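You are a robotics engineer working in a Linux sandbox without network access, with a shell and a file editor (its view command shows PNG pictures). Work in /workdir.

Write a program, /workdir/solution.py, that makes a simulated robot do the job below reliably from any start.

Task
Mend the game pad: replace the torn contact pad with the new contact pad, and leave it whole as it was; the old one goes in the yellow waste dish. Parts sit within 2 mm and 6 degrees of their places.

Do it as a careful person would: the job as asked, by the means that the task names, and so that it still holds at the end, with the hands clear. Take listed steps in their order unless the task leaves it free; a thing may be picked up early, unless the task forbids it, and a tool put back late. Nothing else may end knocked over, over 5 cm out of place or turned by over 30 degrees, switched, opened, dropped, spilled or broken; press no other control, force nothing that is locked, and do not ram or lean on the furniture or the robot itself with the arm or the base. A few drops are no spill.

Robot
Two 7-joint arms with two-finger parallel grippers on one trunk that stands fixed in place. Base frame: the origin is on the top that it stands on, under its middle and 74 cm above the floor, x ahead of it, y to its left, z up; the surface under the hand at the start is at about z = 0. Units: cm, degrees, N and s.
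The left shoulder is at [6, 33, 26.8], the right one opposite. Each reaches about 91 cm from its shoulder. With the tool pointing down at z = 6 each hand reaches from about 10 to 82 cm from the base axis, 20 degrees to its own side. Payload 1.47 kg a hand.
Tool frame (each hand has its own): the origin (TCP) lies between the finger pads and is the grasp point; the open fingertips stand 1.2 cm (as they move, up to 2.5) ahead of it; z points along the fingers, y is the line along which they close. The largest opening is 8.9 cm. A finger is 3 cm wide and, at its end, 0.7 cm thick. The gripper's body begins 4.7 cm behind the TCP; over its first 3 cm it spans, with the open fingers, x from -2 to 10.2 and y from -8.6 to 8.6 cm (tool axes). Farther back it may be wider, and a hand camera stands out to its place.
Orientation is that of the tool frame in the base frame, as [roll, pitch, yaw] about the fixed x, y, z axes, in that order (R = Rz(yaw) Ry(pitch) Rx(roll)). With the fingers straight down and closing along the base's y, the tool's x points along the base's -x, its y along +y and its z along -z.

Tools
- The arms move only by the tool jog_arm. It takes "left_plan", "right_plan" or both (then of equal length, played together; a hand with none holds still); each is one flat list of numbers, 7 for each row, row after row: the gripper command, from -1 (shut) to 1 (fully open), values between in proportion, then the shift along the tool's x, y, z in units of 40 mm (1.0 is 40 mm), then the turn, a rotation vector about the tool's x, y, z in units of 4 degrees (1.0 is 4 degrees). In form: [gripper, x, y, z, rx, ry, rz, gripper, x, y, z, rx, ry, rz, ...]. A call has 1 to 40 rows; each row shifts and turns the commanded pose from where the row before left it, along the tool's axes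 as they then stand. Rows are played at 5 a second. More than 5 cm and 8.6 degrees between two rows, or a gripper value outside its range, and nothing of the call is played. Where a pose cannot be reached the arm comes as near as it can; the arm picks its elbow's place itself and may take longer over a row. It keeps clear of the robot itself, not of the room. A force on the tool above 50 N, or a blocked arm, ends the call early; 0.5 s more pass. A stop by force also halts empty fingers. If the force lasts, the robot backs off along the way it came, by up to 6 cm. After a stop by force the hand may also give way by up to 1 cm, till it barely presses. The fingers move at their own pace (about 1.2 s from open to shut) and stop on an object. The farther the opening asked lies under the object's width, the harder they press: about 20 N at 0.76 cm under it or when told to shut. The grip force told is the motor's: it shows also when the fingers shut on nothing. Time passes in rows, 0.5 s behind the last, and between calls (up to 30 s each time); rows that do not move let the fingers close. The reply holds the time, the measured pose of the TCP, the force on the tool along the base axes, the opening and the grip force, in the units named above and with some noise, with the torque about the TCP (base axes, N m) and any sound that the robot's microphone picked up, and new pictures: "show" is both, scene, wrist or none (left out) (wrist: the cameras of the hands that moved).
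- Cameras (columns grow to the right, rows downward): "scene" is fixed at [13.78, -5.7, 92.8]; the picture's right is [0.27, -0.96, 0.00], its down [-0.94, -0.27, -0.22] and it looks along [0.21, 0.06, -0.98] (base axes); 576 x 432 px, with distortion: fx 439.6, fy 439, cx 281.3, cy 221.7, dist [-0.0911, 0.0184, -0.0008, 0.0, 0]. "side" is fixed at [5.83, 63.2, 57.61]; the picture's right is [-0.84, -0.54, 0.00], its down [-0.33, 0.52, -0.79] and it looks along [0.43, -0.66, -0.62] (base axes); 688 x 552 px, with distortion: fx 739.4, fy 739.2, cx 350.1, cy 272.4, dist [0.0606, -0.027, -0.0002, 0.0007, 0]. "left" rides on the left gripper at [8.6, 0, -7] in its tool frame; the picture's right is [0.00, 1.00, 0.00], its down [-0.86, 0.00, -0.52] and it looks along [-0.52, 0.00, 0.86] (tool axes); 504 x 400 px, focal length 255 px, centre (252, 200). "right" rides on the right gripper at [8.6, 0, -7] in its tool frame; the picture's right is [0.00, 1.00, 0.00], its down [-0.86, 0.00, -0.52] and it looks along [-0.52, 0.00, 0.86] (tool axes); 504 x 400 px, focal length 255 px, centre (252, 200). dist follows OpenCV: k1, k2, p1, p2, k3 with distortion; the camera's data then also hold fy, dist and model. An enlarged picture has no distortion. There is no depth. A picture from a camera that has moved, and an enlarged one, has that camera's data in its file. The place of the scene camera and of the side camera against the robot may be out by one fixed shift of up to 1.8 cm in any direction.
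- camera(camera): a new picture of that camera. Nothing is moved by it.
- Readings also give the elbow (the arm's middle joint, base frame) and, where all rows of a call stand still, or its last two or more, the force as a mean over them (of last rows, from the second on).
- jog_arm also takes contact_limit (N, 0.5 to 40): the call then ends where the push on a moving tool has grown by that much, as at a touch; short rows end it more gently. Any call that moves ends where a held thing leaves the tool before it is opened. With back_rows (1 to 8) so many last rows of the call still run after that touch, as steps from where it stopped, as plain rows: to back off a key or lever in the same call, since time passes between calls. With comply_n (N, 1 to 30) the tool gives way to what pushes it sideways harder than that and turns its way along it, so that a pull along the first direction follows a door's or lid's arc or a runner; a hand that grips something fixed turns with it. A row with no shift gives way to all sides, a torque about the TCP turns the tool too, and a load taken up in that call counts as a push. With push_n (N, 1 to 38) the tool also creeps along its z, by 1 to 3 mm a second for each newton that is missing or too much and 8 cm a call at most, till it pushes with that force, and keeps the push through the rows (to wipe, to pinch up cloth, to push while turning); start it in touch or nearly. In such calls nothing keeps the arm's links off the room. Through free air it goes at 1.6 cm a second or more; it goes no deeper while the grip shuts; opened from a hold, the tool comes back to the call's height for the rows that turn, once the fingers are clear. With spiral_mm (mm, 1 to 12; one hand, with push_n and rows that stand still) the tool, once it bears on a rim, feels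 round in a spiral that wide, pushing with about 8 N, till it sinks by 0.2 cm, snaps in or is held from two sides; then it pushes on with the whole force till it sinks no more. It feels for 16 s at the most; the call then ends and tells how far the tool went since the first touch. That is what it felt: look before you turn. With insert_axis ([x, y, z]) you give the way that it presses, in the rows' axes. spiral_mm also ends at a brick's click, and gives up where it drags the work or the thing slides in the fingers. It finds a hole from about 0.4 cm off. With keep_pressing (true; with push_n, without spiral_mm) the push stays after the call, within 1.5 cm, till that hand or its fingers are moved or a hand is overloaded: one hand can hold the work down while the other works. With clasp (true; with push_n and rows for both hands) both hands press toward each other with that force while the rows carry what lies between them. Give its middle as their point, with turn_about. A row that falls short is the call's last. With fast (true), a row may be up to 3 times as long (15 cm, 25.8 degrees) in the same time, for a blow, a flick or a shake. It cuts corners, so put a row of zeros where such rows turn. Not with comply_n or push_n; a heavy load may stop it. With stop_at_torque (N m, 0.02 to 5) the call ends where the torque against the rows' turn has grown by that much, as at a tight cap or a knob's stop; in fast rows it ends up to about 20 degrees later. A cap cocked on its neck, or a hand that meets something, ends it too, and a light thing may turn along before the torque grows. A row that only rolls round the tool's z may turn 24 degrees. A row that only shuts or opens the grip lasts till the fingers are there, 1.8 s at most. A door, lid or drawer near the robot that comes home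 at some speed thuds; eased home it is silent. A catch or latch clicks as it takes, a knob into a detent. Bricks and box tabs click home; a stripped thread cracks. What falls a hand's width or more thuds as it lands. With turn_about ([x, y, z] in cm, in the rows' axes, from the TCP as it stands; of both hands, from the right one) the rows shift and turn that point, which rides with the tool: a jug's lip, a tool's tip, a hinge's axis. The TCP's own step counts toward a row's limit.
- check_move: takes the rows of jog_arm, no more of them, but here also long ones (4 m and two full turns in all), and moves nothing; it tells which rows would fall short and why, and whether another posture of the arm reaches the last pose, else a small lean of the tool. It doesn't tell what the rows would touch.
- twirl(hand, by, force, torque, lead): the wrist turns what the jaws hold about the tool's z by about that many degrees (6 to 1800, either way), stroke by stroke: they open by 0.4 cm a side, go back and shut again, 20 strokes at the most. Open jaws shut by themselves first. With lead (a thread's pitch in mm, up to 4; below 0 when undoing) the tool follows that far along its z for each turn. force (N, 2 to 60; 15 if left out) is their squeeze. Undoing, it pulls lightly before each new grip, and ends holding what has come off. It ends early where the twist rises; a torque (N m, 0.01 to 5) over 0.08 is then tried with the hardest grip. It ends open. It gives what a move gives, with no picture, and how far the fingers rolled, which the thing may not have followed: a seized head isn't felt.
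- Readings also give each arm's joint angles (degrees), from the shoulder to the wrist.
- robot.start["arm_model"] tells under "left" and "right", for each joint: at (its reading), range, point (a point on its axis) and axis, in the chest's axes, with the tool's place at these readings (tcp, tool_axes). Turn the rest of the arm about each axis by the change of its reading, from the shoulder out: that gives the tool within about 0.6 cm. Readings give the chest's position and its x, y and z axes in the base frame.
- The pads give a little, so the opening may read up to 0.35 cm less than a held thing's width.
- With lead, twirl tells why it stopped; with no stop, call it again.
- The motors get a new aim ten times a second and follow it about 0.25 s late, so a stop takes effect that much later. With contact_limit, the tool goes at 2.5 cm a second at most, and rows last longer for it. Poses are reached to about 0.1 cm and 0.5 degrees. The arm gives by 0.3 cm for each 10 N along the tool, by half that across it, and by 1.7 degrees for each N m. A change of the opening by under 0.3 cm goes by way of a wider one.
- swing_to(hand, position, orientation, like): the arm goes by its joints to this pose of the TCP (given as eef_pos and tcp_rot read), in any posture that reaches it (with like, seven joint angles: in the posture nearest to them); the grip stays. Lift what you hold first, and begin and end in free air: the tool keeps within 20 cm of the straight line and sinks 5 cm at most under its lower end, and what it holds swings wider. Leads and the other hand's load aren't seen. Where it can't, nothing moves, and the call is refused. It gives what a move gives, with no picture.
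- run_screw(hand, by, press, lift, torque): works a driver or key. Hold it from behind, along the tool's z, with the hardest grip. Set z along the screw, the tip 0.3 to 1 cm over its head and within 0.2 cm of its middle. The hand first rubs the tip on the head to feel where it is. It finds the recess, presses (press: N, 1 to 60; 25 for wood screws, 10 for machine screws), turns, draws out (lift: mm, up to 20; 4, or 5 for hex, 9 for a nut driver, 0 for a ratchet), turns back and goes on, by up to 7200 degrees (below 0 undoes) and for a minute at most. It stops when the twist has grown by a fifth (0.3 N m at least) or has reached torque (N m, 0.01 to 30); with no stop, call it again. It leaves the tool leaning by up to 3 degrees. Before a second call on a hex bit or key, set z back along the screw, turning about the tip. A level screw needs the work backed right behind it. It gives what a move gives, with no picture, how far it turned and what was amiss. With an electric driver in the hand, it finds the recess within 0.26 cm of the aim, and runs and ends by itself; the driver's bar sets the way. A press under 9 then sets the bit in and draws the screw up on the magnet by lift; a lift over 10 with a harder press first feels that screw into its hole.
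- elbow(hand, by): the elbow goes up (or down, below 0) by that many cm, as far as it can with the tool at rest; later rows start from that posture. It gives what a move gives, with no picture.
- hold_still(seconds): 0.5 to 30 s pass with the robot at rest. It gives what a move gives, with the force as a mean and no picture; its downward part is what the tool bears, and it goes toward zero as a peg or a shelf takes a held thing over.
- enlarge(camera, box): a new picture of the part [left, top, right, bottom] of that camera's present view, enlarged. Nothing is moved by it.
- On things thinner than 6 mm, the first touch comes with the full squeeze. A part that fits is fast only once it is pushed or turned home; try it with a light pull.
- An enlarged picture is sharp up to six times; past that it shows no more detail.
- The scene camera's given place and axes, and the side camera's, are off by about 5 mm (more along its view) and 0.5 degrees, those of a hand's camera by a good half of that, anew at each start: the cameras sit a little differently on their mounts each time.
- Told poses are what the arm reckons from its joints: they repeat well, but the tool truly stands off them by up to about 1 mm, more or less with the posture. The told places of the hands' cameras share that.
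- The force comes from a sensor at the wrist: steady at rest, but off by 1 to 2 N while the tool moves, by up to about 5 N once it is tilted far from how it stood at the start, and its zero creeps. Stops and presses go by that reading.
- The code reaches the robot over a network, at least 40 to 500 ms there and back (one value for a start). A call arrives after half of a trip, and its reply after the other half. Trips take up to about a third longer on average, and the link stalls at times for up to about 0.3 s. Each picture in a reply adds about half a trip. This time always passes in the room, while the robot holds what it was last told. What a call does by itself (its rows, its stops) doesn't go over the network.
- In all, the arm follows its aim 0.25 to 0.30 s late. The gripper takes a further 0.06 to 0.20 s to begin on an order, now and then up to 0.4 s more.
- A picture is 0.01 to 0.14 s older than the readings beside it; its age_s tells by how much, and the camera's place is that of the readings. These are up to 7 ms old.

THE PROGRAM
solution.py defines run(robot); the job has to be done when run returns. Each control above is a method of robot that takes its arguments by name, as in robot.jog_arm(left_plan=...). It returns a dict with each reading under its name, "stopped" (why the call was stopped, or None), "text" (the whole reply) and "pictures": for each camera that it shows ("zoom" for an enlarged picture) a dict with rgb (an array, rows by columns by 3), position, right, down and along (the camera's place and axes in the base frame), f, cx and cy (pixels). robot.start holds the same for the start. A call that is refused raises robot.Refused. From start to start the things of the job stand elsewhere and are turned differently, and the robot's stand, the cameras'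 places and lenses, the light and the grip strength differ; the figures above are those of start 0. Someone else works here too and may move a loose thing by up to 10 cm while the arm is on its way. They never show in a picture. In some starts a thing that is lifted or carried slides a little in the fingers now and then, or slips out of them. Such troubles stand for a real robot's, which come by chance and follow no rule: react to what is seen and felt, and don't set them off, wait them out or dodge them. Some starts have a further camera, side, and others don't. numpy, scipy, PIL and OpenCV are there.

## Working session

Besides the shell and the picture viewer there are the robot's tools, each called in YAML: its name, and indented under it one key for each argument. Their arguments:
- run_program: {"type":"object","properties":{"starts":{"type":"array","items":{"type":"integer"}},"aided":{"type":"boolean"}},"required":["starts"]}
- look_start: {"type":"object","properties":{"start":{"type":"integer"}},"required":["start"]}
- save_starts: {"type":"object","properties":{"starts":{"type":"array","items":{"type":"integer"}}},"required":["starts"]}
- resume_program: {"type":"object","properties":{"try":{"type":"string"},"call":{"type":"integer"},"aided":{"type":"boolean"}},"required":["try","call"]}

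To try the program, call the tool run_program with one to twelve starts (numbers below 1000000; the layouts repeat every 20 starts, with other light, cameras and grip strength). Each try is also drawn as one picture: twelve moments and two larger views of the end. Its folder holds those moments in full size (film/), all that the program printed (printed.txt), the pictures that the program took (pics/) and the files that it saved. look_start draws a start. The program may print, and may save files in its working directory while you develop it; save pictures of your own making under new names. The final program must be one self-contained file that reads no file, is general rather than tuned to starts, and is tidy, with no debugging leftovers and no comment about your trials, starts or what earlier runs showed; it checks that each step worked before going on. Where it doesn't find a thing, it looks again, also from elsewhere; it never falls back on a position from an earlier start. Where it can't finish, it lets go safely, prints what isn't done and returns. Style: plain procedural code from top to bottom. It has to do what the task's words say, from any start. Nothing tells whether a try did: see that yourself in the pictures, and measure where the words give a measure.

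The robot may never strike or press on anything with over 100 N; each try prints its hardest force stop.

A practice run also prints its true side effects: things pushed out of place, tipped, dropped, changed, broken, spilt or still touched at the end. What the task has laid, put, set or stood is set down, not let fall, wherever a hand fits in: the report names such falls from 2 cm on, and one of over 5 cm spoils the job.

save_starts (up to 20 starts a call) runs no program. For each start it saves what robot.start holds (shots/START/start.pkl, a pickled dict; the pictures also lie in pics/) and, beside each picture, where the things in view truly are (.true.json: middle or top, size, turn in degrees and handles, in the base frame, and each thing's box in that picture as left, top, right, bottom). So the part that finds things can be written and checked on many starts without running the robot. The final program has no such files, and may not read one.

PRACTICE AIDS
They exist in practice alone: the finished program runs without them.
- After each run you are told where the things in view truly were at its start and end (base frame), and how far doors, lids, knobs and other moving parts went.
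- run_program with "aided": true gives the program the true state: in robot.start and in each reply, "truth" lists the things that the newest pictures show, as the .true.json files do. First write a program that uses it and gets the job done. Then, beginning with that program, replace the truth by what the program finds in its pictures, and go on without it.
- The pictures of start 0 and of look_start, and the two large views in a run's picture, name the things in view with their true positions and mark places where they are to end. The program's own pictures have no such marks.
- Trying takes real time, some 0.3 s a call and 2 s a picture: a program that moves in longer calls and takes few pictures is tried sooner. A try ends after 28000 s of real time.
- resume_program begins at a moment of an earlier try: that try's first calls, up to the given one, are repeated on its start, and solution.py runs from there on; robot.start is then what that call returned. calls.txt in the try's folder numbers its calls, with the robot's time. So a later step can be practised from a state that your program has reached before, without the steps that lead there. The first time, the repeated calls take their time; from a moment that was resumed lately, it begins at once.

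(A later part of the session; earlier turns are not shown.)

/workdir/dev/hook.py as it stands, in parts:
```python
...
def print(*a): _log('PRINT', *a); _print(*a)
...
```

```bash
cd /workdir && cat src/d_move.py src/e_find.py
```

```text
# --------------------------------------------------------------------------------------------- moving

DOWN = np.diag([-1.0, 1.0, -1.0, 1.0])
SHOULDER = np.array([6.0, 33.0])
HOME = (38.6, 14.2, 30.1)
LEANS = (-32, 50)


def tool_pose():
    pose = place(*state.reading['left_eef_pos'])
    pose[:3, :3] = Rotation.from_euler('xyz', state.reading['left_tcp_rot'], degrees=True).as_matrix()
    return pose


def bearing_of(tool):
    return np.degrees(np.arctan2(*(tool[:2, 3] - SHOULDER)[::-1]))


def wrist_of(tool):
    """How far the hand is turned against the arm; the wrist cannot go round through zero."""
    return (yaw_of(tool) - bearing_of(tool) + 10) % 360 - 10


def lean_of(tool):
    """How far the hand leans, counted positive with its camera side up."""
    return (np.degrees(np.arctan2(tool[2, 0], -tool[2, 2])) + 160) % 360 - 160


def twist():
    """How far the upper arm is turned from the posture with the elbow up."""
    return abs(state.reading['left_joint angles'][2])


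def way(start, end, step, turn_step=7.5):
    """Poses on the straight line from start to end, turning the way that the wrist can go."""
    turn = bearing_of(end) + wrist_of(end) - bearing_of(start) - wrist_of(start)
    lean = difference(place(yaw=turn) @ start, end) * [0, 0, 0, 1, 1, 1]
    shift = end[:3, 3] - start[:3, 3]
    count = int(max(np.linalg.norm(shift) / step, (abs(turn) + np.linalg.norm(lean)) / turn_step)) + 1
    poses = []
    for share in np.arange(1, count + 1) / count:
        poses.append(place(yaw=turn * share) @ start @ nudge(lean * share))
        poses[-1][:3, 3] = start[:3, 3] + shift * share
    return poses


def rows_along(poses):
    return [float(value) for before, after in zip([state.aim] + poses, poses)
            for value in (state.grip, *difference(before, after) / 4)]


def note(reply):
    """Keeps the newest readings, and counts the parts that were heard to snap in or to pop out."""
    state.reading = reply
    for sound in re.findall('snap|pop', ''.join(re.findall('heard:.*', reply['text']))):
        state.snapped = max(0, state.snapped + (1 if sound == 'snap' else -1))
        state.sound = sound


def follow(poses, touch=None):
    """Moves the tool through the poses. Tells whether it got to the last one."""
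    for first in range(0, len(poses), 40):
        stretch = poses[first:first + 40]
        limit = {'contact_limit': touch} if touch else {}
        note(state.robot.jog_arm(left_plan=rows_along(stretch), **limit))
        if state.reading['stopped'] or 'out of reach' in state.reading['text']:
            state.aim = tool_pose()
            if 'left the tool' in (state.reading['stopped'] or ''):
                raise Mishap('it slipped out of the fingers')
            return False
        state.aim = stretch[-1] @ nudge(difference(stretch[-1], tool_pose()) / 2)
    return True


def move(target, step, touch=None):
    return follow(way(state.aim, target, step), touch)


def set_opening(width):
    grip = float(np.clip(width / 4.44 - 1, -1, 1))
    if grip != state.grip:
        state.grip = grip
        follow([state.aim])


def hand_and_load(tool):
    points = hand_points(state.reading['left_opening'])
    if state.load:
        points = np.r_[points, moved(state.held, corners_of(THINGS[state.load].solids))]
    return moved(tool, points)


def overhead(tool):
    """The tool pose, raised so far that the hand and what it holds pass over all the known things."""
    highest = max(moved(pose, corners_of(solids))[:, 2].max() for solids, pose in scene(state.load))
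    return raised(tool, max(0.0, highest + (0.45 if state.load else 1.2) - hand_and_load(tool)[:, 2].min()))


def lift_for(poses):
    """How much higher the hand would have to be in these poses to keep clear of the strange things."""
    points = np.concatenate([hand_and_load(pose) for pose in poses])
    return max(0.0, (on_grid(state.strange, points) + 1.5 - points[:, 2]).max())


def route(target, step, turn_step):
    """Poses that lead straight up if need be, and then across to above the target."""
    start, end = overhead(state.aim), overhead(target)
    lift = lift_for(way(start, end, 2.0))
    start, over = raised(start, lift), raised(end, lift)
    up = way(state.aim, start, step / 2) + [start] if start[2, 3] > state.aim[2, 3] + 0.15 else []
    down = [over] + way(over, end, step) if lift else []
    return up + way(start, over, step, turn_step) + down


def cross(target):
    """Goes to above the target. The elbow is kept up, so that the arm errs in the same way at every visit."""
    arrived = follow(route(target, 3.0, 7.5))
    if 30 < twist() < 90:
        note(state.robot.elbow(hand='left', by=40))
    if not arrived:
        raise Mishap('the hand did not get there')


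def has_room(tool, openings, *without):
    points = np.concatenate([moved(tool, hand_points(opening)) for opening in openings])
    return (points[:, 2] > np.maximum(tops(scene(*without), points)[0], on_grid(state.strange, points)) - 0.02).all()


def reachable(tool):
    if not 12 < wrist_of(tool) < 325 or lift_for([overhead(tool)]):
        return False
    rows = rows_along(route(tool, 6.0, 20.0)[-39:] + [tool])
    return 'every row is in reach' in state.robot.check_move(left_plan=rows)['text']


def swing(hand, position, yaw, joints):
    note(state.robot.swing_to(hand=hand, position=list(position), orientation=[180, 0, yaw - 180], like=joints))
    state.aim = tool_pose()


def go_home():
    """Gives the left arm its usual posture again, high over the table."""
    if 'jig' in state.poses:
        follow(route(place(*HOME, 90) @ DOWN, 3.0, 7.5))
    swing('left', HOME, 90, [30, -20, 0, 125, 0, 75, -60])


# -------------------------------------------------------------------------------------------- finding

SURE, CERTAIN = 0.45, 0.6
SURVEY = [(30, -2), (32, 22), (42, -12), (20, 8)]


def pose_of(picture):
    camera = place(*picture['position'])
    camera[:3, :3] = Rotation.from_matrix(np.c_[picture['right'], picture['down'], picture['along']]).as_matrix()
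    return camera


def view_of(picture):
    return SimpleNamespace(image=tone(picture['rgb']) - state.tint, camera=pose_of(picture), f=picture['f'],
                           centre=np.array([picture['cx'], picture['cy']]) - 0.5,
                           tool=pose_of(picture) @ inverse(state.mount),
                           fingers=finger_shape(state.reading['left_opening']))


def look(solids=None, pose=None, margin=1.0):
    """A picture from the hand camera; given a thing, it is enlarged round that."""
    whole = view_of(state.robot.start['pictures']['left'])
    whole.camera = tool_pose() @ state.mount
    full = size = np.array(whole.image.shape[1::-1])
    if solids:
        spots = pixels(whole, moved(pose, corners_of(solids)))
        border = 2 * margin * whole.f / np.linalg.norm(pose[:3, 3] - whole.camera[:3, 3])
        size = full * np.clip(((np.ptp(spots, axis=0) + border) / full).max(), 0.3, 1)
    if size[0] > 0.9 * full[0]:
        return view_of(state.robot.camera(camera='left')['pictures']['left'])
    corner = np.clip((spots.min(0) + spots.max(0) - size) / 2, 0, full - size)
    box = [int(value) for value in (*corner, *(corner + size))]
    return view_of(state.robot.enlarge(camera='left', box=box)['pictures']['zoom'])


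def look_from(point, distance, pitch, headings, count, *zoom):
    """Views of the point from as many of the headings as are wanted and can be reached."""
    views = []
    set_opening(8.88)
    if twist() > 65:
        go_home()
    for farther, heading in itertools.product((0, 8), headings):
        tool = place(yaw=heading) @ pitched(pitch) @ DOWN
        tool[:3, 3] = point - moved(tool @ state.mount, [0, 0, distance + farther])
        if len(views) < count and reachable(tool):
            cross(tool)
            views.append(look(*zoom))
    return views


def look_down(x, y, height, *zoom):
    """A view from straight above the place, in a list; from nearer to the middle if the arm cannot get there."""
    for share in (0, 0.25, 0.5):
        point = [x + share * (32 - x), y + share * (5 - y), 0]
        views = look_from(point, height, 31.1, (90, 135, 180, 45), 1, *zoom)
        if views:
            return views
    return []


def candidates(view, solids, others, scales=(1,)):
    """Groups of proposed poses, one group for each place within the arm's range.
    A thing that stands on its edge is met by a smaller likeness of it."""
    groups, size = [], np.linalg.norm(corners_of(solids), axis=1).max()
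    for scale in scales:
        room = len(groups) + 3
        for pose, score in proposals(view, [solid(p.corners * [scale, scale, 1], p.colour) for p in solids], others):
            same = [group for group in groups if np.linalg.norm(group[0][:2, 3] - pose[:2, 3]) < 2 + 0.6 * size]
            within = np.linalg.norm(pose[:2, 3]) > 10 and 4 < pose[0, 3] < 70 and -40 < pose[1, 3] < 55
            if score > 0.08 and within and on_grid(state.strange, pose[None, :3, 3])[0] < 1.5:
                if same:
                    same[0].append(pose)
                elif len(groups) < room:
                    groups.append([pose])
    return groups


def find_game_pad():
    """Finds the closed game pad in its jig. Seen from three sides, it also shows how the camera sits."""
    closed = THINGS['jig'].solids + [solid(moved(THINGS[name].seat, piece.corners), piece.colour) for name in
                                     ('rear shell', 'left key', 'right key') for piece in THINGS[name].solids]
    for view in survey():
        for guess, *_ in candidates(view, closed, scene()):
            views = look_from(moved(guess, [-1.8, 0, 2.5]), 20, 0, (90, 180, 0, 135, 45), 3, closed, guess, 2.0)
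            views.append(view)
            state.lens = np.eye(4)
            pose, _ = fit(views, closed, guess, scene(), (0.6, 0.6, 0, 0, 0, 3), (0.3, 0.3, 0.5, 0.3, 0.3, 0.3))
            pose, share = fit(views, closed, pose, scene(), (0.1, 0.1, 0, 0, 0, 1), (0.1, 0.1, 0.1, 0.2, 0.2, 0.2))
            if share > SURE and len(views) > 2:
                state.poses['jig'] = pose
                for name in COVERING + ['torn pad']:
                    state.poses[name] = pose @ THINGS[name].seat
                return
    raise Trouble('the game pad was not found')


def survey():
    """Views of the whole table from above; each is taken when it is first asked for."""
    for index, (x, y) in enumerate(SURVEY):
        if index == len(state.survey):
            state.survey.append(look_down(x, y, 46))
        yield from state.survey[index]


def map_strange_things():
    """Marks whatever else the survey shows on the table. What stands beyond the game pad, as the leaflet
    does, is taken to rise steeply from its near edge."""
    points = np.c_[GRID.reshape(-1, 2), np.zeros(GRID[..., 0].size)]
    odd, seen = np.zeros(len(points)), np.zeros(len(points))
    for view in itertools.islice(survey(), 2):
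        spots = pixels(view, points)
        owner = render(view, spots, scene())[1]
        shown = in_picture(view, spots) & (owner < len(state.poses))
        colours = sample(view.image, spots.reshape(GRID.shape)).reshape(-1, 3)
        odd += shown * (owner == 0) * mismatch(colours, tone(GREEN))
        seen += shown
    odd = (odd > 0.7 * seen).reshape(GRID.shape[:2])
    nearest = ndimage.distance_transform_edt(seen.reshape(odd.shape) == 0, return_indices=True)[1]
    odd = ndimage.binary_opening(odd[tuple(nearest)], np.ones((8, 8)))
    ramp = 1.55 * CELL * np.cumsum(odd & (GRID[..., 0] > state.poses['jig'][0, 3]), axis=0)
    state.strange = np.maximum(ndimage.maximum_filter1d(ramp, 7, axis=1), 0.5 * odd)


def settled(name, pose):
    """The pose in which the thing would come to rest at that place: flat, or leaning on what is under it."""
    corners = corners_of(THINGS[name].solids)
    low, high = corners.min(0) * 0.85, corners.max(0) * 0.85
    under = np.mgrid[low[0]:high[0]:15j, low[1]:high[1]:15j, 1:2].reshape(3, -1).T
    flat = place(pose[0, 3], pose[1, 3], 0, yaw_of(pose))
    heights = tops(scene(name)[:1 if name == 'mat' else None], moved(flat, under))[0]
    rise_x, rise_y, level = linprog([0, 0, 1], -under, -heights, bounds=(None, None)).x
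    return flat @ nudge([0, 0, level, np.degrees(np.arctan(rise_y)), -np.degrees(np.arctan(rise_x)), 0])


def turned_over(solids, pose):
    return pose @ nudge([0, 0, corners_of(solids)[:, 2].max(), 180, 0, 0])


def fallen(name, views, guess):
    """Fits for a part that may have fallen in any way. A flat part has fewer edges to confirm
    on its underside, so such a fit counts less."""
    solids, others, corners = THINGS[name].solids, scene(name), corners_of(THINGS[name].solids)
    guesses = tumbles(views, solids, guess, others)
    for guess in guesses + [turned_over(solids, guess) for guess in guesses[:3]]:
        pose, share = fit(views, solids, guess, others, (0.15, 0.15, 0.15, 5, 5, 5))
        if name in TWO_SIDED and tilt_of(pose) > 90:
            pose = turned_over(solids, pose)
        if moved(pose, corners)[:, 2].min() > -0.3:
            yield pose, share * (0.77 if tilt_of(pose) > 110 and corners[:, 2].max() < 1 else 0.95)


def examine(name, guesses, view):
    """Takes a close look at a place where the view shows something like the thing. Gives a pose and its share."""
    solids, others = THINGS[name].solids, scene(name)
    corners = corners_of(solids)
    views = look_from(moved(guesses[0], corners.mean(0)), 14.5 + 0.8 * np.linalg.norm(corners, axis=1).max(), 0,
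                      (90, 180, 135, 20, 45, 225), 2, solids, guesses[0], 2.5)
    if not views:
        return guesses[0], 0.0
    views.append(view)
    spread = (0.6, 0.6, 0, 0, 0, 7)
    if name in state.poses:
        spread = (0.6, 0.6, 0.4, 7, 7, 7)
        leaning = [settled(name, guess) for guess in guesses]
        guesses = guesses + [pose for pose, guess in zip(leaning, guesses) if not near(pose, guess, 0.3, 4)]
    pose, share = best_fit(views, solids, guesses, others, spread)
    if name in state.poses and THINGS[name].grips and share < 0.8:
        pose, share = max([(pose, share), *fallen(name, views, guesses[0])], key=lambda result: result[1])
    twins = [other for key, other in state.poses.items() if key != name and key.split()[-1] == name.split()[-1]]
    taken = any(near(pose, twin, 1, 180) for twin in twins)
    if taken or not any(plausible(close, solids, pose, others) for close in views[:-1]):
        return pose, 0.0
    flat = settled(name, pose)
    if near(pose, seat_of(name), 0.3, 360):
        flat = place(*pose[:2, 3], seat_of(name)[2, 3], yaw_of(pose))
    if tilt_of(flat) < 0.5 and near(flat, pose, 0.3, 7):
        flat, flat_share = fit(views, solids, flat, others, (0.15, 0.15, 0, 0, 0, 2))
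        pose = flat if flat_share > share - 0.07 else pose
    return pose, share


def search(name):
    """Looks for a thing from above, first round its last place, and examines what could be it."""
    solids, last, views = THINGS[name].solids, state.poses.get(name), survey()
    scales = (1, 0.45) if last is not None and THINGS[name].grips else (1,)
    if last is not None:
        stations = [(*last[:2, 3], 28, solids, last, 11)] + [(x, y, 40) for x, y in SURVEY]
        views = (view for station in stations for view in look_down(*station))
    for view in views:
        groups, best = candidates(view, solids, scene(name), scales), (None, 0.0)
        if last is not None:
            pose, share = fit([view], solids, settled(name, last), scene(name), (0.6, 0.6, 0, 0, 0, 7))
            if share > SURE:
                groups.append([pose])
        for guesses in groups:
            best = max(best, examine(name, guesses[:8], view), key=lambda result: result[1])
            if best[1] > CERTAIN:
                break
        if best[1] > SURE:
            turns = [best[0] @ place(yaw=yaw) for yaw in range(0, 360, 360 // THINGS[name].repeats)]
            state.poses[name] = best[0] if last is None else max(turns, key=lambda turn: turn[:3, 0] @ last[:3, 0])
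            return
    raise Trouble(f'the {name} was not found')


def check(name, shift, turn):
    """Fits a resting thing to a new picture. Tells whether it is there, about where it was."""
    solids, pose = THINGS[name].solids, state.poses[name]
    pose, share = fit([look(solids, pose)], solids, pose, scene(name), (shift, shift, 0, 0, 0, turn))
    if share > SURE:
        state.poses[name] = pose
    return share > SURE
```

```bash
cd /workdir && cat src/f_work.py
```

```text
# ------------------------------------------------------------------------------------------- handling

FEELING = [(0, 0), (0.1, 0), (-0.1, 0), (0, 0.12), (0, -0.12), (0.2, 0), (-0.2, 0), (0.12, 0.2), (-0.12, -0.2),
           (-0.12, 0.2), (0.12, -0.2)]


def in_seat(name):
    return any(near(state.poses[name] @ place(yaw=yaw), seat_of(name), 0.35, 4)
               for yaw in range(0, 360, 360 // THINGS[name].repeats))


def gripping_spot(name, pose, grip):
    """The frame in which the fingertips meet the part: y along their closing, z upward even if it has toppled."""
    corners = corners_of(THINGS[name].solids)
    if tilt_of(pose) < (30 if np.ptp(corners[:, 1]) < 4 else 65):
        return pose @ place(grip.x, 0, grip.depths[0], grip.heading)
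    spot = pose @ place(grip.x, 0, corners[:, 2].max() / 2, grip.heading)
    spot = spot @ pitched(np.degrees(np.arctan2(spot[2, 0], spot[2, 2])))
    return spot @ place(z=moved(inverse(spot) @ pose, corners)[:, 2].min() + 0.25)


def possible_grips(name, pose):
    """Ways to grip the part as it lies; the usual ones cost least and the very shallow ones most. If it slopes,
    the hand follows the slope wholly, in part or not at all. If it has toppled, those cost least with which
    the hand can turn it farthest toward upright."""
    options, grips, height = [], THINGS[name].grips, corners_of(THINGS[name].solids)[:, 2].max()
    turns = (0, 90, 180, 270) if THINGS[name].repeats == 4 else (0,)
    for (rank, grip), turn in itertools.product(enumerate(grips), turns):
        spot = gripping_spot(name, pose @ place(yaw=turn), grip)
        slope, usual = np.degrees(np.arcsin(abs(spot[2, 1]))), np.ptp(grip.depths)
        lifts = [*np.linspace(0, usual, 4), usual + 0.08, usual + 0.2, usual + 0.4]
        askews = [0, slope, slope / 2, slope / 4][:1 + (slope > 1) + (slope > 10) + (slope > 30)]
        askews = [askew for askew in askews if slope - 48 < askew < 27]
        for flip, (order, (slide, lean)), lift, askew in itertools.product(
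                (0, 180), enumerate(grip.stances), lifts, askews):
            tips = spot @ place(slide, 0, lift, flip) @ DOWN
            hand = place(-0.8 * np.sign(lean)) @ pitched(lean) @ place(1.5 * np.sign(lean), 0, -tip(grip.width))
            hold = inverse(pose @ place(yaw=turn)) @ tips @ hand
            middle, sine = place(z=min(grip.depths[0] + lift - height / 2, 0)), np.sin(np.radians(askew))
            tips = tips @ middle @ nudge([0, 0, 0, askew * np.sign(tips[2, 1]), 0, 0]) @ inverse(middle)
            tool = raised(tips, -sine * grip.width / 2) @ hand
            cost = 4 * rank + flip / 120 + 0.5 * order + 0.5 * (askew > 0) + (abs(lean) + slope) / 15
            cost += 2.4 * lift / usual if lift <= usual else 12 + 20 * (lift - usual)
            cost += abs(wrist_of(tips) - 120) / 400 + abs(lean_of(hold) - np.clip(lean_of(hold), *LEANS)) / 2.5
            cost += 2 * sum(int(near(tool, failed, 0.3, 5)) + near(tool, failed, 3, 10) for failed in state.failed)
            options.append(SimpleNamespace(
                cost=cost, tool=tool, hold=hold, turn=turn, width=grip.width, opening=grip.opening + sine * height / 2,
                fits=grip.heading == grips[0].heading and lean == 0 and lift <= usual))
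    return options


def choose_grip(name, for_seat):
    """A grip for which the hand has room where the part lies and, if that can be had, also at its seat."""
    if twist() > 65:
        go_home()
    pose = seat_of(name) if in_seat(name) else state.poses[name]
    grips, refused = possible_grips(name, pose), []
    options = [(grip, False) for grip in grips]
    if for_seat and tilt_of(state.poses[name]) < 2:
        options += [(grip, True) for grip in grips if grip.fits]
    for grip, fitting in sorted(options, key=lambda option: option[0].cost - 8 * option[1]):
        places = [grip.tool] + fitting * [seat_of(name) @ grip.hold]
        if any(near(tool, other, 1.5, 10) for tool in places for other in refused):
            continue
        if all(has_room(tool, (grip.opening, grip.width), name) for tool in places):
            far = [tool for tool in places if not reachable(tool)]
            refused += far
            if not far:
                grip.fits, grip.tool = fitting, state.poses[name] @ inverse(pose) @ grip.tool
                return grip
    return None


def locate(name):
    """Looks at the part from above the place where it would be gripped; searches if it is not there."""
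    grip = choose_grip(name, False) if state.steady else None
    state.steady = True
    if grip is not None:
        cross(raised(grip.tool, 3.0))
    if grip is None or not check(name, 0.25, 3):
        search(name)


def pick(name, for_seat):
    """Grips the part and notes how it sits in the hand. Tells whether it can go into its seat like that."""
    grip = choose_grip(name, for_seat)
    if grip is None:
        raise Trouble(f'the {name} lies where the fingers cannot grip it')
    state.failed.append(grip.tool)
    roomy = not in_seat(name) and has_room(grip.tool, [grip.opening + 0.9], name)
    set_opening(grip.opening + 0.6 * roomy)
    before = state.poses[name]
    if not near(raised(grip.tool, state.aim[2, 3] - grip.tool[2, 3]), state.aim, 0.5, 5):
        cross(grip.tool)
    move(raised(grip.tool, 1.7), 1.2)
    move(grip.tool, 0.3, touch=4)
    if tool_pose()[2, 3] > grip.tool[2, 3] + 0.2:
        raise Mishap('the fingers met something')
    if not check(name, 0.12, 1.5) or not near(before, state.poses[name], 0.3, 6):
        raise Mishap('it is not between the fingers')
    state.seats.setdefault(name, state.poses[name] if in_seat(name) else seat_of(name))
    state.poses[name] = state.poses[name] @ place(yaw=grip.turn)
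    set_opening(grip.width - 0.8)
    offset = difference(state.poses[name] @ grip.hold, tool_pose()) * [1, 0, 1, 0, 1, 0]
    state.load, state.held, state.hold = name, inverse(grip.hold @ nudge(offset)), grip
    state.steady = tilt_of(before) < 4
    check_grip()
    state.failed.pop()
    solids, across = THINGS[name].solids, np.abs(state.held[1, :2]).round()
    view = look(solids, tool_pose() @ state.held)
    pose, share = fit([view], solids, view.tool @ state.held, scene(name), (*0.08 * across, 0, 0, 0, 1))
    if share > SURE:
        state.held = inverse(view.tool) @ pose
    state.gripped = (view, state.held)
    return grip.fits


def check_grip():
    if abs(state.reading['left_opening'] - state.hold.width) > 0.25:
        raise Mishap('the fingers do not hold it')


def kept_in_hand():
    """Looks whether the held part has kept its place in the fingers, and notes how far it has sunk if not."""
    check_grip()
    solids, (first, held), sinks = THINGS[state.load].solids, state.gripped, np.arange(0, 1.3, 0.05)
    scores = likeness(first, look(solids, tool_pose() @ held), solids, first.tool @ held, sinks)
    if scores[0] < max(0.38, 0.85 * scores.max()):
        state.held, state.steady = place(z=sinks[scores.argmax()]) @ held, False
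    return state.steady


def carry(goal, height):
    """Carries the held part to that height over the goal. Tells whether it has kept its place in the hand."""
    cross(raised(goal, height) @ inverse(state.held))
    if kept_in_hand():
        move(raised(goal, height) @ inverse(state.held), 1.0)
    return state.steady


def release():
    """Opens the fingers as far as there was room for them, and lifts the hand clear."""
    if state.load:
        state.poses[state.load] = tool_pose() @ state.held
        state.load = None
        set_opening(state.hold.opening)
    if not move(overhead(state.aim), 1.0):
        go_home()


def let_go():
    """Ends a step that went wrong. Whatever is still between the fingers is first lowered until it touches."""
    if state.load and state.reading['left_opening'] > state.hold.width - 0.6:
        with contextlib.suppress(Mishap):
            move(raised(state.aim, -state.aim[2, 3]), 0.3, touch=3)
    release()


def set_down(goal):
    """Lowers the held part on to the goal until it touches, and lets go. Tells whether it did."""
    name, target = state.load, goal @ inverse(state.held)
    if not near(target, state.aim, 1.3, 3):
        move(raised(target, 1.0), 0.5, touch=4)
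    move(raised(target, -0.6), 0.18, touch=3)
    check_grip()
    if tool_pose()[2, 3] > target[2, 3] + 0.6 and state.steady and kept_in_hand():
        return False
    release()
    state.poses[name] = settled(name, goal)
    return True


def footprint(points, margin):
    """A mask over the grid's cells, round the middle one, that covers the points with a margin."""
    cells = np.rint(points[:, 1::-1] / CELL).astype(np.int32)
    half = int(np.abs(cells).max() + margin / CELL) + 1
    mask = cv2.fillConvexPoly(np.zeros((2 * half + 1,) * 2, np.uint8), cv2.convexHull(cells + half), 1)
    return (CELL * ndimage.distance_transform_edt(1 - mask) <= margin).astype(np.uint8)


def attitudes(square):
    """How the held part can be set down at the origin. One that was gripped toppled comes as near
    to upright as the hand can lean, so that it falls on to its underside or on to a side next to that."""
    lean = lean_of(inverse(state.held))
    poses = [place(yaw=square), place(yaw=yaw_of(tool_pose() @ state.held))] if abs(lean) < 35 else []
    poses += [place(yaw=yaw) @ DOWN @ pitched(np.clip(lean, *LEANS)) @ state.held for yaw in (90, 180, 135)]
    points = np.r_[corners_of(THINGS[state.load].solids), moved(inverse(state.held), hand_points(state.hold.width))]
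    return [place(-pose[0, 3], -pose[1, 3], -moved(pose, points)[:, 2].min()) @ pose for pose in poses]


def free_places(name):
    """Poses in which the held part can be laid aside, with room for the fingers. The board is too thin
    to be gripped well on a flat surface, so it goes on a rail of the mat."""
    others, square = scene(name), yaw_of(state.poses['jig'])
    rails = [place(*moved(state.poses['mat'], [x, 0, 1.2]), square) for x in RAILS]
    if name == 'board':
        for rail in rails:
            if tops(others, moved(rail, np.mgrid[-2:2:9j, -6:6:25j, 0:1].reshape(3, -1).T))[0].max() < 1.3:
                yield rail
    elif in_seat('board'):
        others.append((THINGS['board'].solids, rails[0]))
    height = tops(others, GRID.reshape(-1, 2))[0].reshape(GRID.shape[:2]).astype(np.float32)
    height[ndimage.binary_fill_holes(ndimage.binary_dilation(height > 0.5, iterations=2))] = 9
    wish = moved(state.poses['jig'], [*THINGS[name].aside, 0])[:2]
    hand = moved(inverse(state.held), hand_points(state.hold.opening + 0.6))
    for attitude in attitudes(square):
        corners, fingers = moved(attitude, corners_of(THINGS[name].solids)), moved(attitude, hand)
        level = cv2.erode(height, footprint(corners, 0.4))
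        flat = cv2.dilate(height, footprint(np.r_[corners, fingers[fingers[:, 2] < 2.5]], 0.6)) < level + 0.05
        flat &= (level < 1) & (cv2.dilate(state.strange, footprint(corners, 1.5)) == 0)
        spots, levels = GRID[flat], level[flat]
        costs = np.linalg.norm(spots - wish, axis=1) + 10 * state.strange.max(1)[np.nonzero(flat)[0]]
        costs += 4 * np.maximum(np.linalg.norm(spots - SHOULDER, axis=1) - 62, 0)
        for centre, cramped in (((0, 0), 21), (SHOULDER, 28), (SHOULDER * [1, -1], 32)):
            costs += 4 * np.maximum(cramped - np.linalg.norm(spots - centre, axis=1), 0)
        for _ in range(min(15, len(spots))):
            best = costs.argmin()
            yield place(*spots[best], levels[best]) @ attitude
            costs[np.linalg.norm(spots - spots[best], axis=1) < 3] += 1e3


def lay_aside():
    name = state.load
    for goal in free_places(name):
        tool = goal @ inverse(state.held)
        if has_room(tool, [state.hold.opening], name) and reachable(tool):
            carry(goal, 1.0)
            if set_down(goal):
                return
    raise Trouble(f'there is no place to lay the {name}')


def insert():
    """Lowers the held part into its seat, feeling round where it catches. Tells whether it went home."""
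    name = state.load
    seat = state.seats[name]
    for x, y in FEELING:
        target = seat @ place(x, y) @ inverse(state.held)
        if (x, y) != (0, 0):
            clear = tool_pose()[2, 3] + 0.35
            move(raised(state.aim, 0.35), 0.4)
            move(raised(target, clear - target[2, 3]), 0.4)
        state.sound = None
        move(raised(target, -0.45), 0.15, touch=3)
        if tool_pose()[2, 3] < target[2, 3] + 0.3 and state.sound != 'snap':
            move(raised(target, -0.65), 0.11, touch=8)
        check_grip()
        left = tool_pose()[2, 3] - target[2, 3]
        if state.sound == 'snap' and left < 0.7 if THINGS[name].snaps else left < 0.2:
            move(raised(state.aim, -0.11), 0.2)
            release()
            state.poses[name] = seat
            return state.sound != 'pop'
    return False


def put_in_dish():
    """Sets the held part down in the middle of the dish, if the dish is still where it was."""
    dish = state.poses['dish']
    goals = [dish @ place(0, 0, 0.4, yaw) for yaw in range(0, 360, 90)]
    goals.sort(key=lambda goal: abs(wrist_of(goal @ inverse(state.held)) - 120))
    for goal in goals:
        if reachable(goal @ inverse(state.held)):
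            carry(goal, 2.6)
            state.poses[state.load] = tool_pose() @ state.held
            if check('dish', 0.4, 3) and near(dish, state.poses['dish'], 1.0, 20):
                return set_down(goal)
            break
    return False


def in_dish(name):
    x, y, z = moved(inverse(state.poses['dish']) @ state.poses[name], corners_of(THINGS[name].solids).mean(0))
    return abs(x) < 4.8 and abs(y) < 3.8 and z < 1.9


def bring(name, where):
    """Brings a part 'aside', to the 'dish' or to its 'seat', and goes on until a look shows it there."""
    arrived, state.failed = False, []
    leeway = (1.0, 20) if where == 'aside' else (0.2, 4) if name == 'new pad' else (0.35, 4)
    for _ in range(12):
        try:
            if where == 'dish' and not arrived:
                search('dish')
            expected = state.poses[name]
            locate(name)
            if in_dish(name) if where == 'dish' else arrived and near(expected, state.poses[name], *leeway):
                return
            arrived = False
            fits = pick(name, where == 'seat')
            if where == 'dish':
                arrived = put_in_dish()
            elif fits and carry(state.seats[name], 1.6):
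                arrived = insert()
            if state.load:
                lay_aside()
                arrived = where == 'aside'
        except Mishap as mishap:
            print(f'{name}: {mishap}; trying again')
            state.steady = False
            let_go()
    raise Trouble(f'the {name} could not be brought to its place')


# -------------------------------------------------------------------------------------------- the job

def get_ready(robot):
    """Moves the right arm out of the way and finds everything on the table."""
    vars(state).update(robot=robot, reading=robot.start, grip=1.0, load=None, steady=True, snapped=0, survey=[], seats={},
                       poses={'table': np.eye(4)}, lens=np.eye(4), tint=np.zeros(3), strange=np.zeros(GRID.shape[:2]))
    state.mount = inverse(tool_pose()) @ pose_of(robot.start['pictures']['left'])
    image = tone(robot.start['pictures']['left']['rgb'])
    greenish = image[image @ [-0.5, 1, -0.5] > 0.08]
    state.tint = np.median(greenish, axis=0) - tone(GREEN)
    swing('right', [46.3, -35.1, 47.1], 340, [-3, -8, 0, 85, 0, 103, -163])
    go_home()
    find_game_pad()
    search('mat')
    search('dish')
    map_strange_things()
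    search('new pad')


def put_together():
    """Seats the parts in their order. If one has popped out again meanwhile, goes back as far as that one."""
    order, count = ['new pad'] + COVERING[::-1], 0
    state.seats['new pad'] = state.seats['torn pad']
    state.seats['board'] = state.seats['frame'] @ inverse(THINGS['frame'].seat) @ THINGS['board'].seat
    for _ in range(40):
        if state.snapped < sum(THINGS[name].snaps for name in order[:count]):
            count -= 1
            print(f'A part has come loose; taking the {order[count]} off again')
            bring(order[count], 'aside')
        elif count < len(order):
            bring(order[count], 'seat')
            count += 1
        else:
            return
    raise Trouble('the parts do not stay in their seats')


def run(robot):
    to_do = ['open the game pad', 'put the torn pad in the dish', 'fit the new pad and close the game pad']
    try:
        get_ready(robot)
        for name in COVERING:
            bring(name, 'aside')
        to_do.pop(0)
        bring('torn pad', 'dish')
        to_do.pop(0)
        put_together()
        print('The new contact pad is in, the game pad is closed and the torn pad lies in the dish.')
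    except (Trouble, Mishap, robot.Refused) as trouble:
        print(f'Stopped: {trouble}. Not done:', '; '.join(to_do))
        let_go()
    move(raised(state.aim, 8), 3.0)
```

```bash
cd /workdir && cp -r src /tmp/src_before_tidy && cat dev/sub.py && awk 'length > 120 {print FILENAME": "FNR": "length}' src/*.py; python -m pyflakes /tmp/final.py 2>&1 | head; python - <<'E'
import ast,re,collections
s=open('/tmp/final.py').read()
t=ast.parse(s)
names=[]
for n in t.body:
    if isinstance(n,(ast.FunctionDef,ast.ClassDef)): names.append(n.name)
    elif isinstance(n,ast.Assign):
        for x in ast.walk(n.targets[0]):
            if isinstance(x,ast.Name): names.append(x.id)
uses=collections.Counter(x.id for x in ast.walk(t) if isinstance(x,ast.Name) and isinstance(x.ctx,ast.Load))
print('unused',[n for n in names if uses[n]==0])
print('once',[n for n in names if uses[n]==1])
for f in ast.walk(t):
    if isinstance(f,ast.FunctionDef):
        st={x.id for x in ast.walk(f) if isinstance(x,ast.Name) and isinstance(x.ctx,ast.Store)}|{a.arg for a in f.args.args}
        ld={x.id for x in ast.walk(f) if isinstance(x,ast.Name) and isinstance(x.ctx,ast.Load)}
        if st-ld-{'_'}: print(f.name, st-ld)
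        sh=st&set(names)
        if sh: print('  shadows',f.name,sh)
print(sorted(set(re.findall(r'state\.(\w+)',s))))
E
cat dev/hook.py
```

```text
def sub(f,a,b,n=1):
    f='/workdir/src/'+[x for x in __import__('os').listdir('/workdir/src') if x[0]==f][0] if len(f)==1 else f
    s=open(f).read(); assert s.count(a)>=1,(f,a); open(f,'w').write(s.replace(a,b) if n==0 else s.replace(a,b,n))

def cut(f,a,b,new):
    f='/workdir/src/'+[x for x in __import__('os').listdir('/workdir/src') if x[0]==f][0]
    s=open(f).read(); i=s.index(a); j=s.index(b,i) if b else len(s); open(f,'w').write(s[:i]+new+s[j:])
src/f_work.py: 311: 122
python3.13: No module named pyflakes
unused ['run']
once ['BLUE', 'KHAKI', 'COPPER', 'rear_shape', 'cell_shape', 'frame_shape', 'board_shape', 'jig_shape', 'mat_shape', 'dish_shape', 'finger_shape', 'CELL_GRIPS', 'SHELL_GRIPS', 'FRAME_GRIPS', 'BOARD_GRIPS', 'TWO_SIDED', 'edge_evidence', 'best_step', 'polished', 'best_fit', 'plausible', 'likeness', 'tumbles', 'proposals', 'CERTAIN', 'find_game_pad', 'map_strange_things', 'fallen', 'examine', 'FEELING', 'gripping_spot', 'possible_grips', 'locate', 'pick', 'free_places', 'lay_aside', 'insert', 'put_in_dish', 'in_dish', 'get_ready', 'put_together']
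  shadows wall {'outline'}
  shadows inset {'outline'}
  shadows tumbles {'attitudes'}
['aim', 'failed', 'grip', 'gripped', 'held', 'hold', 'lens', 'load', 'mount', 'poses', 'reading', 'robot', 'seats', 'snapped', 'sound', 'steady', 'strange', 'survey', 'tint']


# ---- development logging
import pickle as _pk, traceback as _tb, time as _time
_LOG = open('log.txt', 'w'); _N = [0]; _truth = [[]]; _depth = [0]; _calls = [0]
def _log(*a): _LOG.write('  ' * _depth[0] + ' '.join(str(x) for x in a) + '\n'); _LOG.flush()
_print = print
def print(*a): _log('PRINT', *a); _print(*a)
def _s(p):
    return '(%.2f %.2f %.2f y%.1f t%.1f)' % (*p[:3, 3], yaw_of(p), min(tilt_of(p), 180 - tilt_of(p)))
def _d(d): return '[%.2f %.2f %.2f | %.1f %.1f %.1f]' % tuple(d)
def _name(solids):
    for n, t in THINGS.items():
        if t.solids is solids: return n
    return 'closed'
class _Robot:
    def __init__(s, r): s.r = r; s.start = r.start; s.Refused = r.Refused
    def __getattr__(s, k):
        f = getattr(s.r, k)
        def g(**kw):
            r = f(**kw); _calls[0] += 1
            if k in ('camera', 'enlarge'):
                _N[0] += 1; pic = list(r['pictures'].values())[0]; _truth[0] = r.get('truth') or []
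                cv2.imwrite('v%03d.jpg' % _N[0], pic['rgb'][:, :, ::-1], [cv2.IMWRITE_JPEG_QUALITY, 97])
                d = {a: b for a, b in pic.items() if a != 'rgb'}
                d.update(reading={a: b for a, b in state.reading.items() if a not in ('pictures', 'arm_model', 'truth')},
                         poses=dict(state.poses), lens=state.lens, tint=state.tint, truth=_truth[0], load=state.load)
                _pk.dump(d, open('v%03d.pkl' % _N[0], 'wb'))
            if k != 'jog_arm' and 'heard' in r['text']: _log('PRINT heard in', k, re.findall('heard:.*', r['text']))
            if k == 'swing_to': _log('swing', state.reading['left_joint angles'])
            if k == 'elbow' and 0: _log('elbow', state.reading['left_joint angles'][2], '->', r['left_joint angles'][2], 'dt %.1f' % (r['time_s'] - state.reading['time_s']), np.round(np.subtract(r['left_eef_pos'], state.reading['left_eef_pos']), 2), r['stopped'])
            if k == 'check_move' and 'every row' not in r['text']: _log('unreach', r['text'][:110])
            return r
        return g
_fit = fit
def fit(views, solids, guess, others, spread, *a):
    p, s = _fit(views, solids, guess, others, spread, *a)
    _log('fit v%03d' % _N[0], _name(solids), 'share %.2f' % s, _s(p), _d(difference(guess, p)), _d(difference(np.eye(4), state.lens)) if a else '', 'LOW' if s < SURE + .08 else '')
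    _pk.dump((_name(solids), guess, p, spread, len(views)), open('v%03d.fit' % _N[0], 'ab'))
    return p, s
_likeness = likeness
def likeness(*a):
    s = _likeness(*a); _log('like v%03d' % _N[0], '%.2f max %.2f at %.2f' % (s[0], s.max(), a[-1][s.argmax()])); return s
_follow = follow
def follow(poses, touch=None):
    ok = None
    try:
        ok = _follow(poses, touch); return ok
    finally:
        r = state.reading; snd = re.findall('heard:.*', r['text'])
        if touch or not ok or snd:
            _log('move t=%.0f' % r['time_s'], 'touch', touch, 'ok' if ok else 'STOP', 'off %.2f %.2f %.2f' % tuple(tool_pose()[:3, 3] - poses[-1][:3, 3]),
                 'F', r['left_ft_force'], 'o', r['left_opening'], ' '.join(snd).upper(), '' if touch and 'changed by' in (r['stopped'] or '') else (r['stopped'] or '')[:90])
def _wrap(n, tell):
    f = globals()[n]
    def g(*a, **k):
        _log(n, *[x if isinstance(x, (str, bool)) else _s(x) for x in a if isinstance(x, (str, bool, np.ndarray))], 't=%.0f' % state.reading['time_s'], 'j3=%.0f' % state.reading['left_joint angles'][2])
        _depth[0] += 1
        try:
            r = f(*a, **k)
            if tell: _log('->', tell(r))
            return r
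        finally: _depth[0] -= 1
    globals()[n] = g
for _n in ('bring', 'search', 'lay_aside', 'put_in_dish'): _wrap(_n, None)
for _n in ('insert', 'carry', 'kept_in_hand'): _wrap(_n, str)
_wrap('pick', lambda r: '%s o=%.2f g=%.0f F=%s tool %s' % (r, state.reading['left_opening'], state.reading['left_grasp_force'], state.reading['left_ft_force'], _s(tool_pose())))
_bring = bring
def bring(name, where):
    _pk.dump((_calls[0], {k: v for k, v in vars(state).items() if k not in ('robot', 'reading', 'survey')}), open('at_%s_%s.pkl' % (name.replace(' ', ''), where), 'wb'))
    return _bring(name, where)
_run = run
def run(robot):
    try: _run(_Robot(robot))
    except Exception: _log(_tb.format_exc()); raise
    finally: _pk.dump(dict(strange=state.strange, poses=state.poses), open('end.pkl', 'wb')); _log('END t=%.0f cpu=%.0f' % (state.reading['time_s'], _time.process_time()))
_search = search
def search(name):
    _search(name); _log('found v%03d' % _N[0], _s(state.poses[name]), '%.0f' % tilt_of(state.poses[name]))
_choose = choose_grip; _picking = [False]
def choose_grip(name, for_seat):
    g = _choose(name, for_seat)
    if g and _picking[0]: _log('grip c%.0f w%.1f l%.0f r%.0f h%.0f' % (g.cost, g.width, lean_of(g.tool), np.degrees(np.arcsin(g.tool[2, 1])), lean_of(g.hold)))
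    return g
_pick = pick
def pick(*a):
    _picking[0] = True
    try: return _pick(*a)
    finally: _picking[0] = False
```

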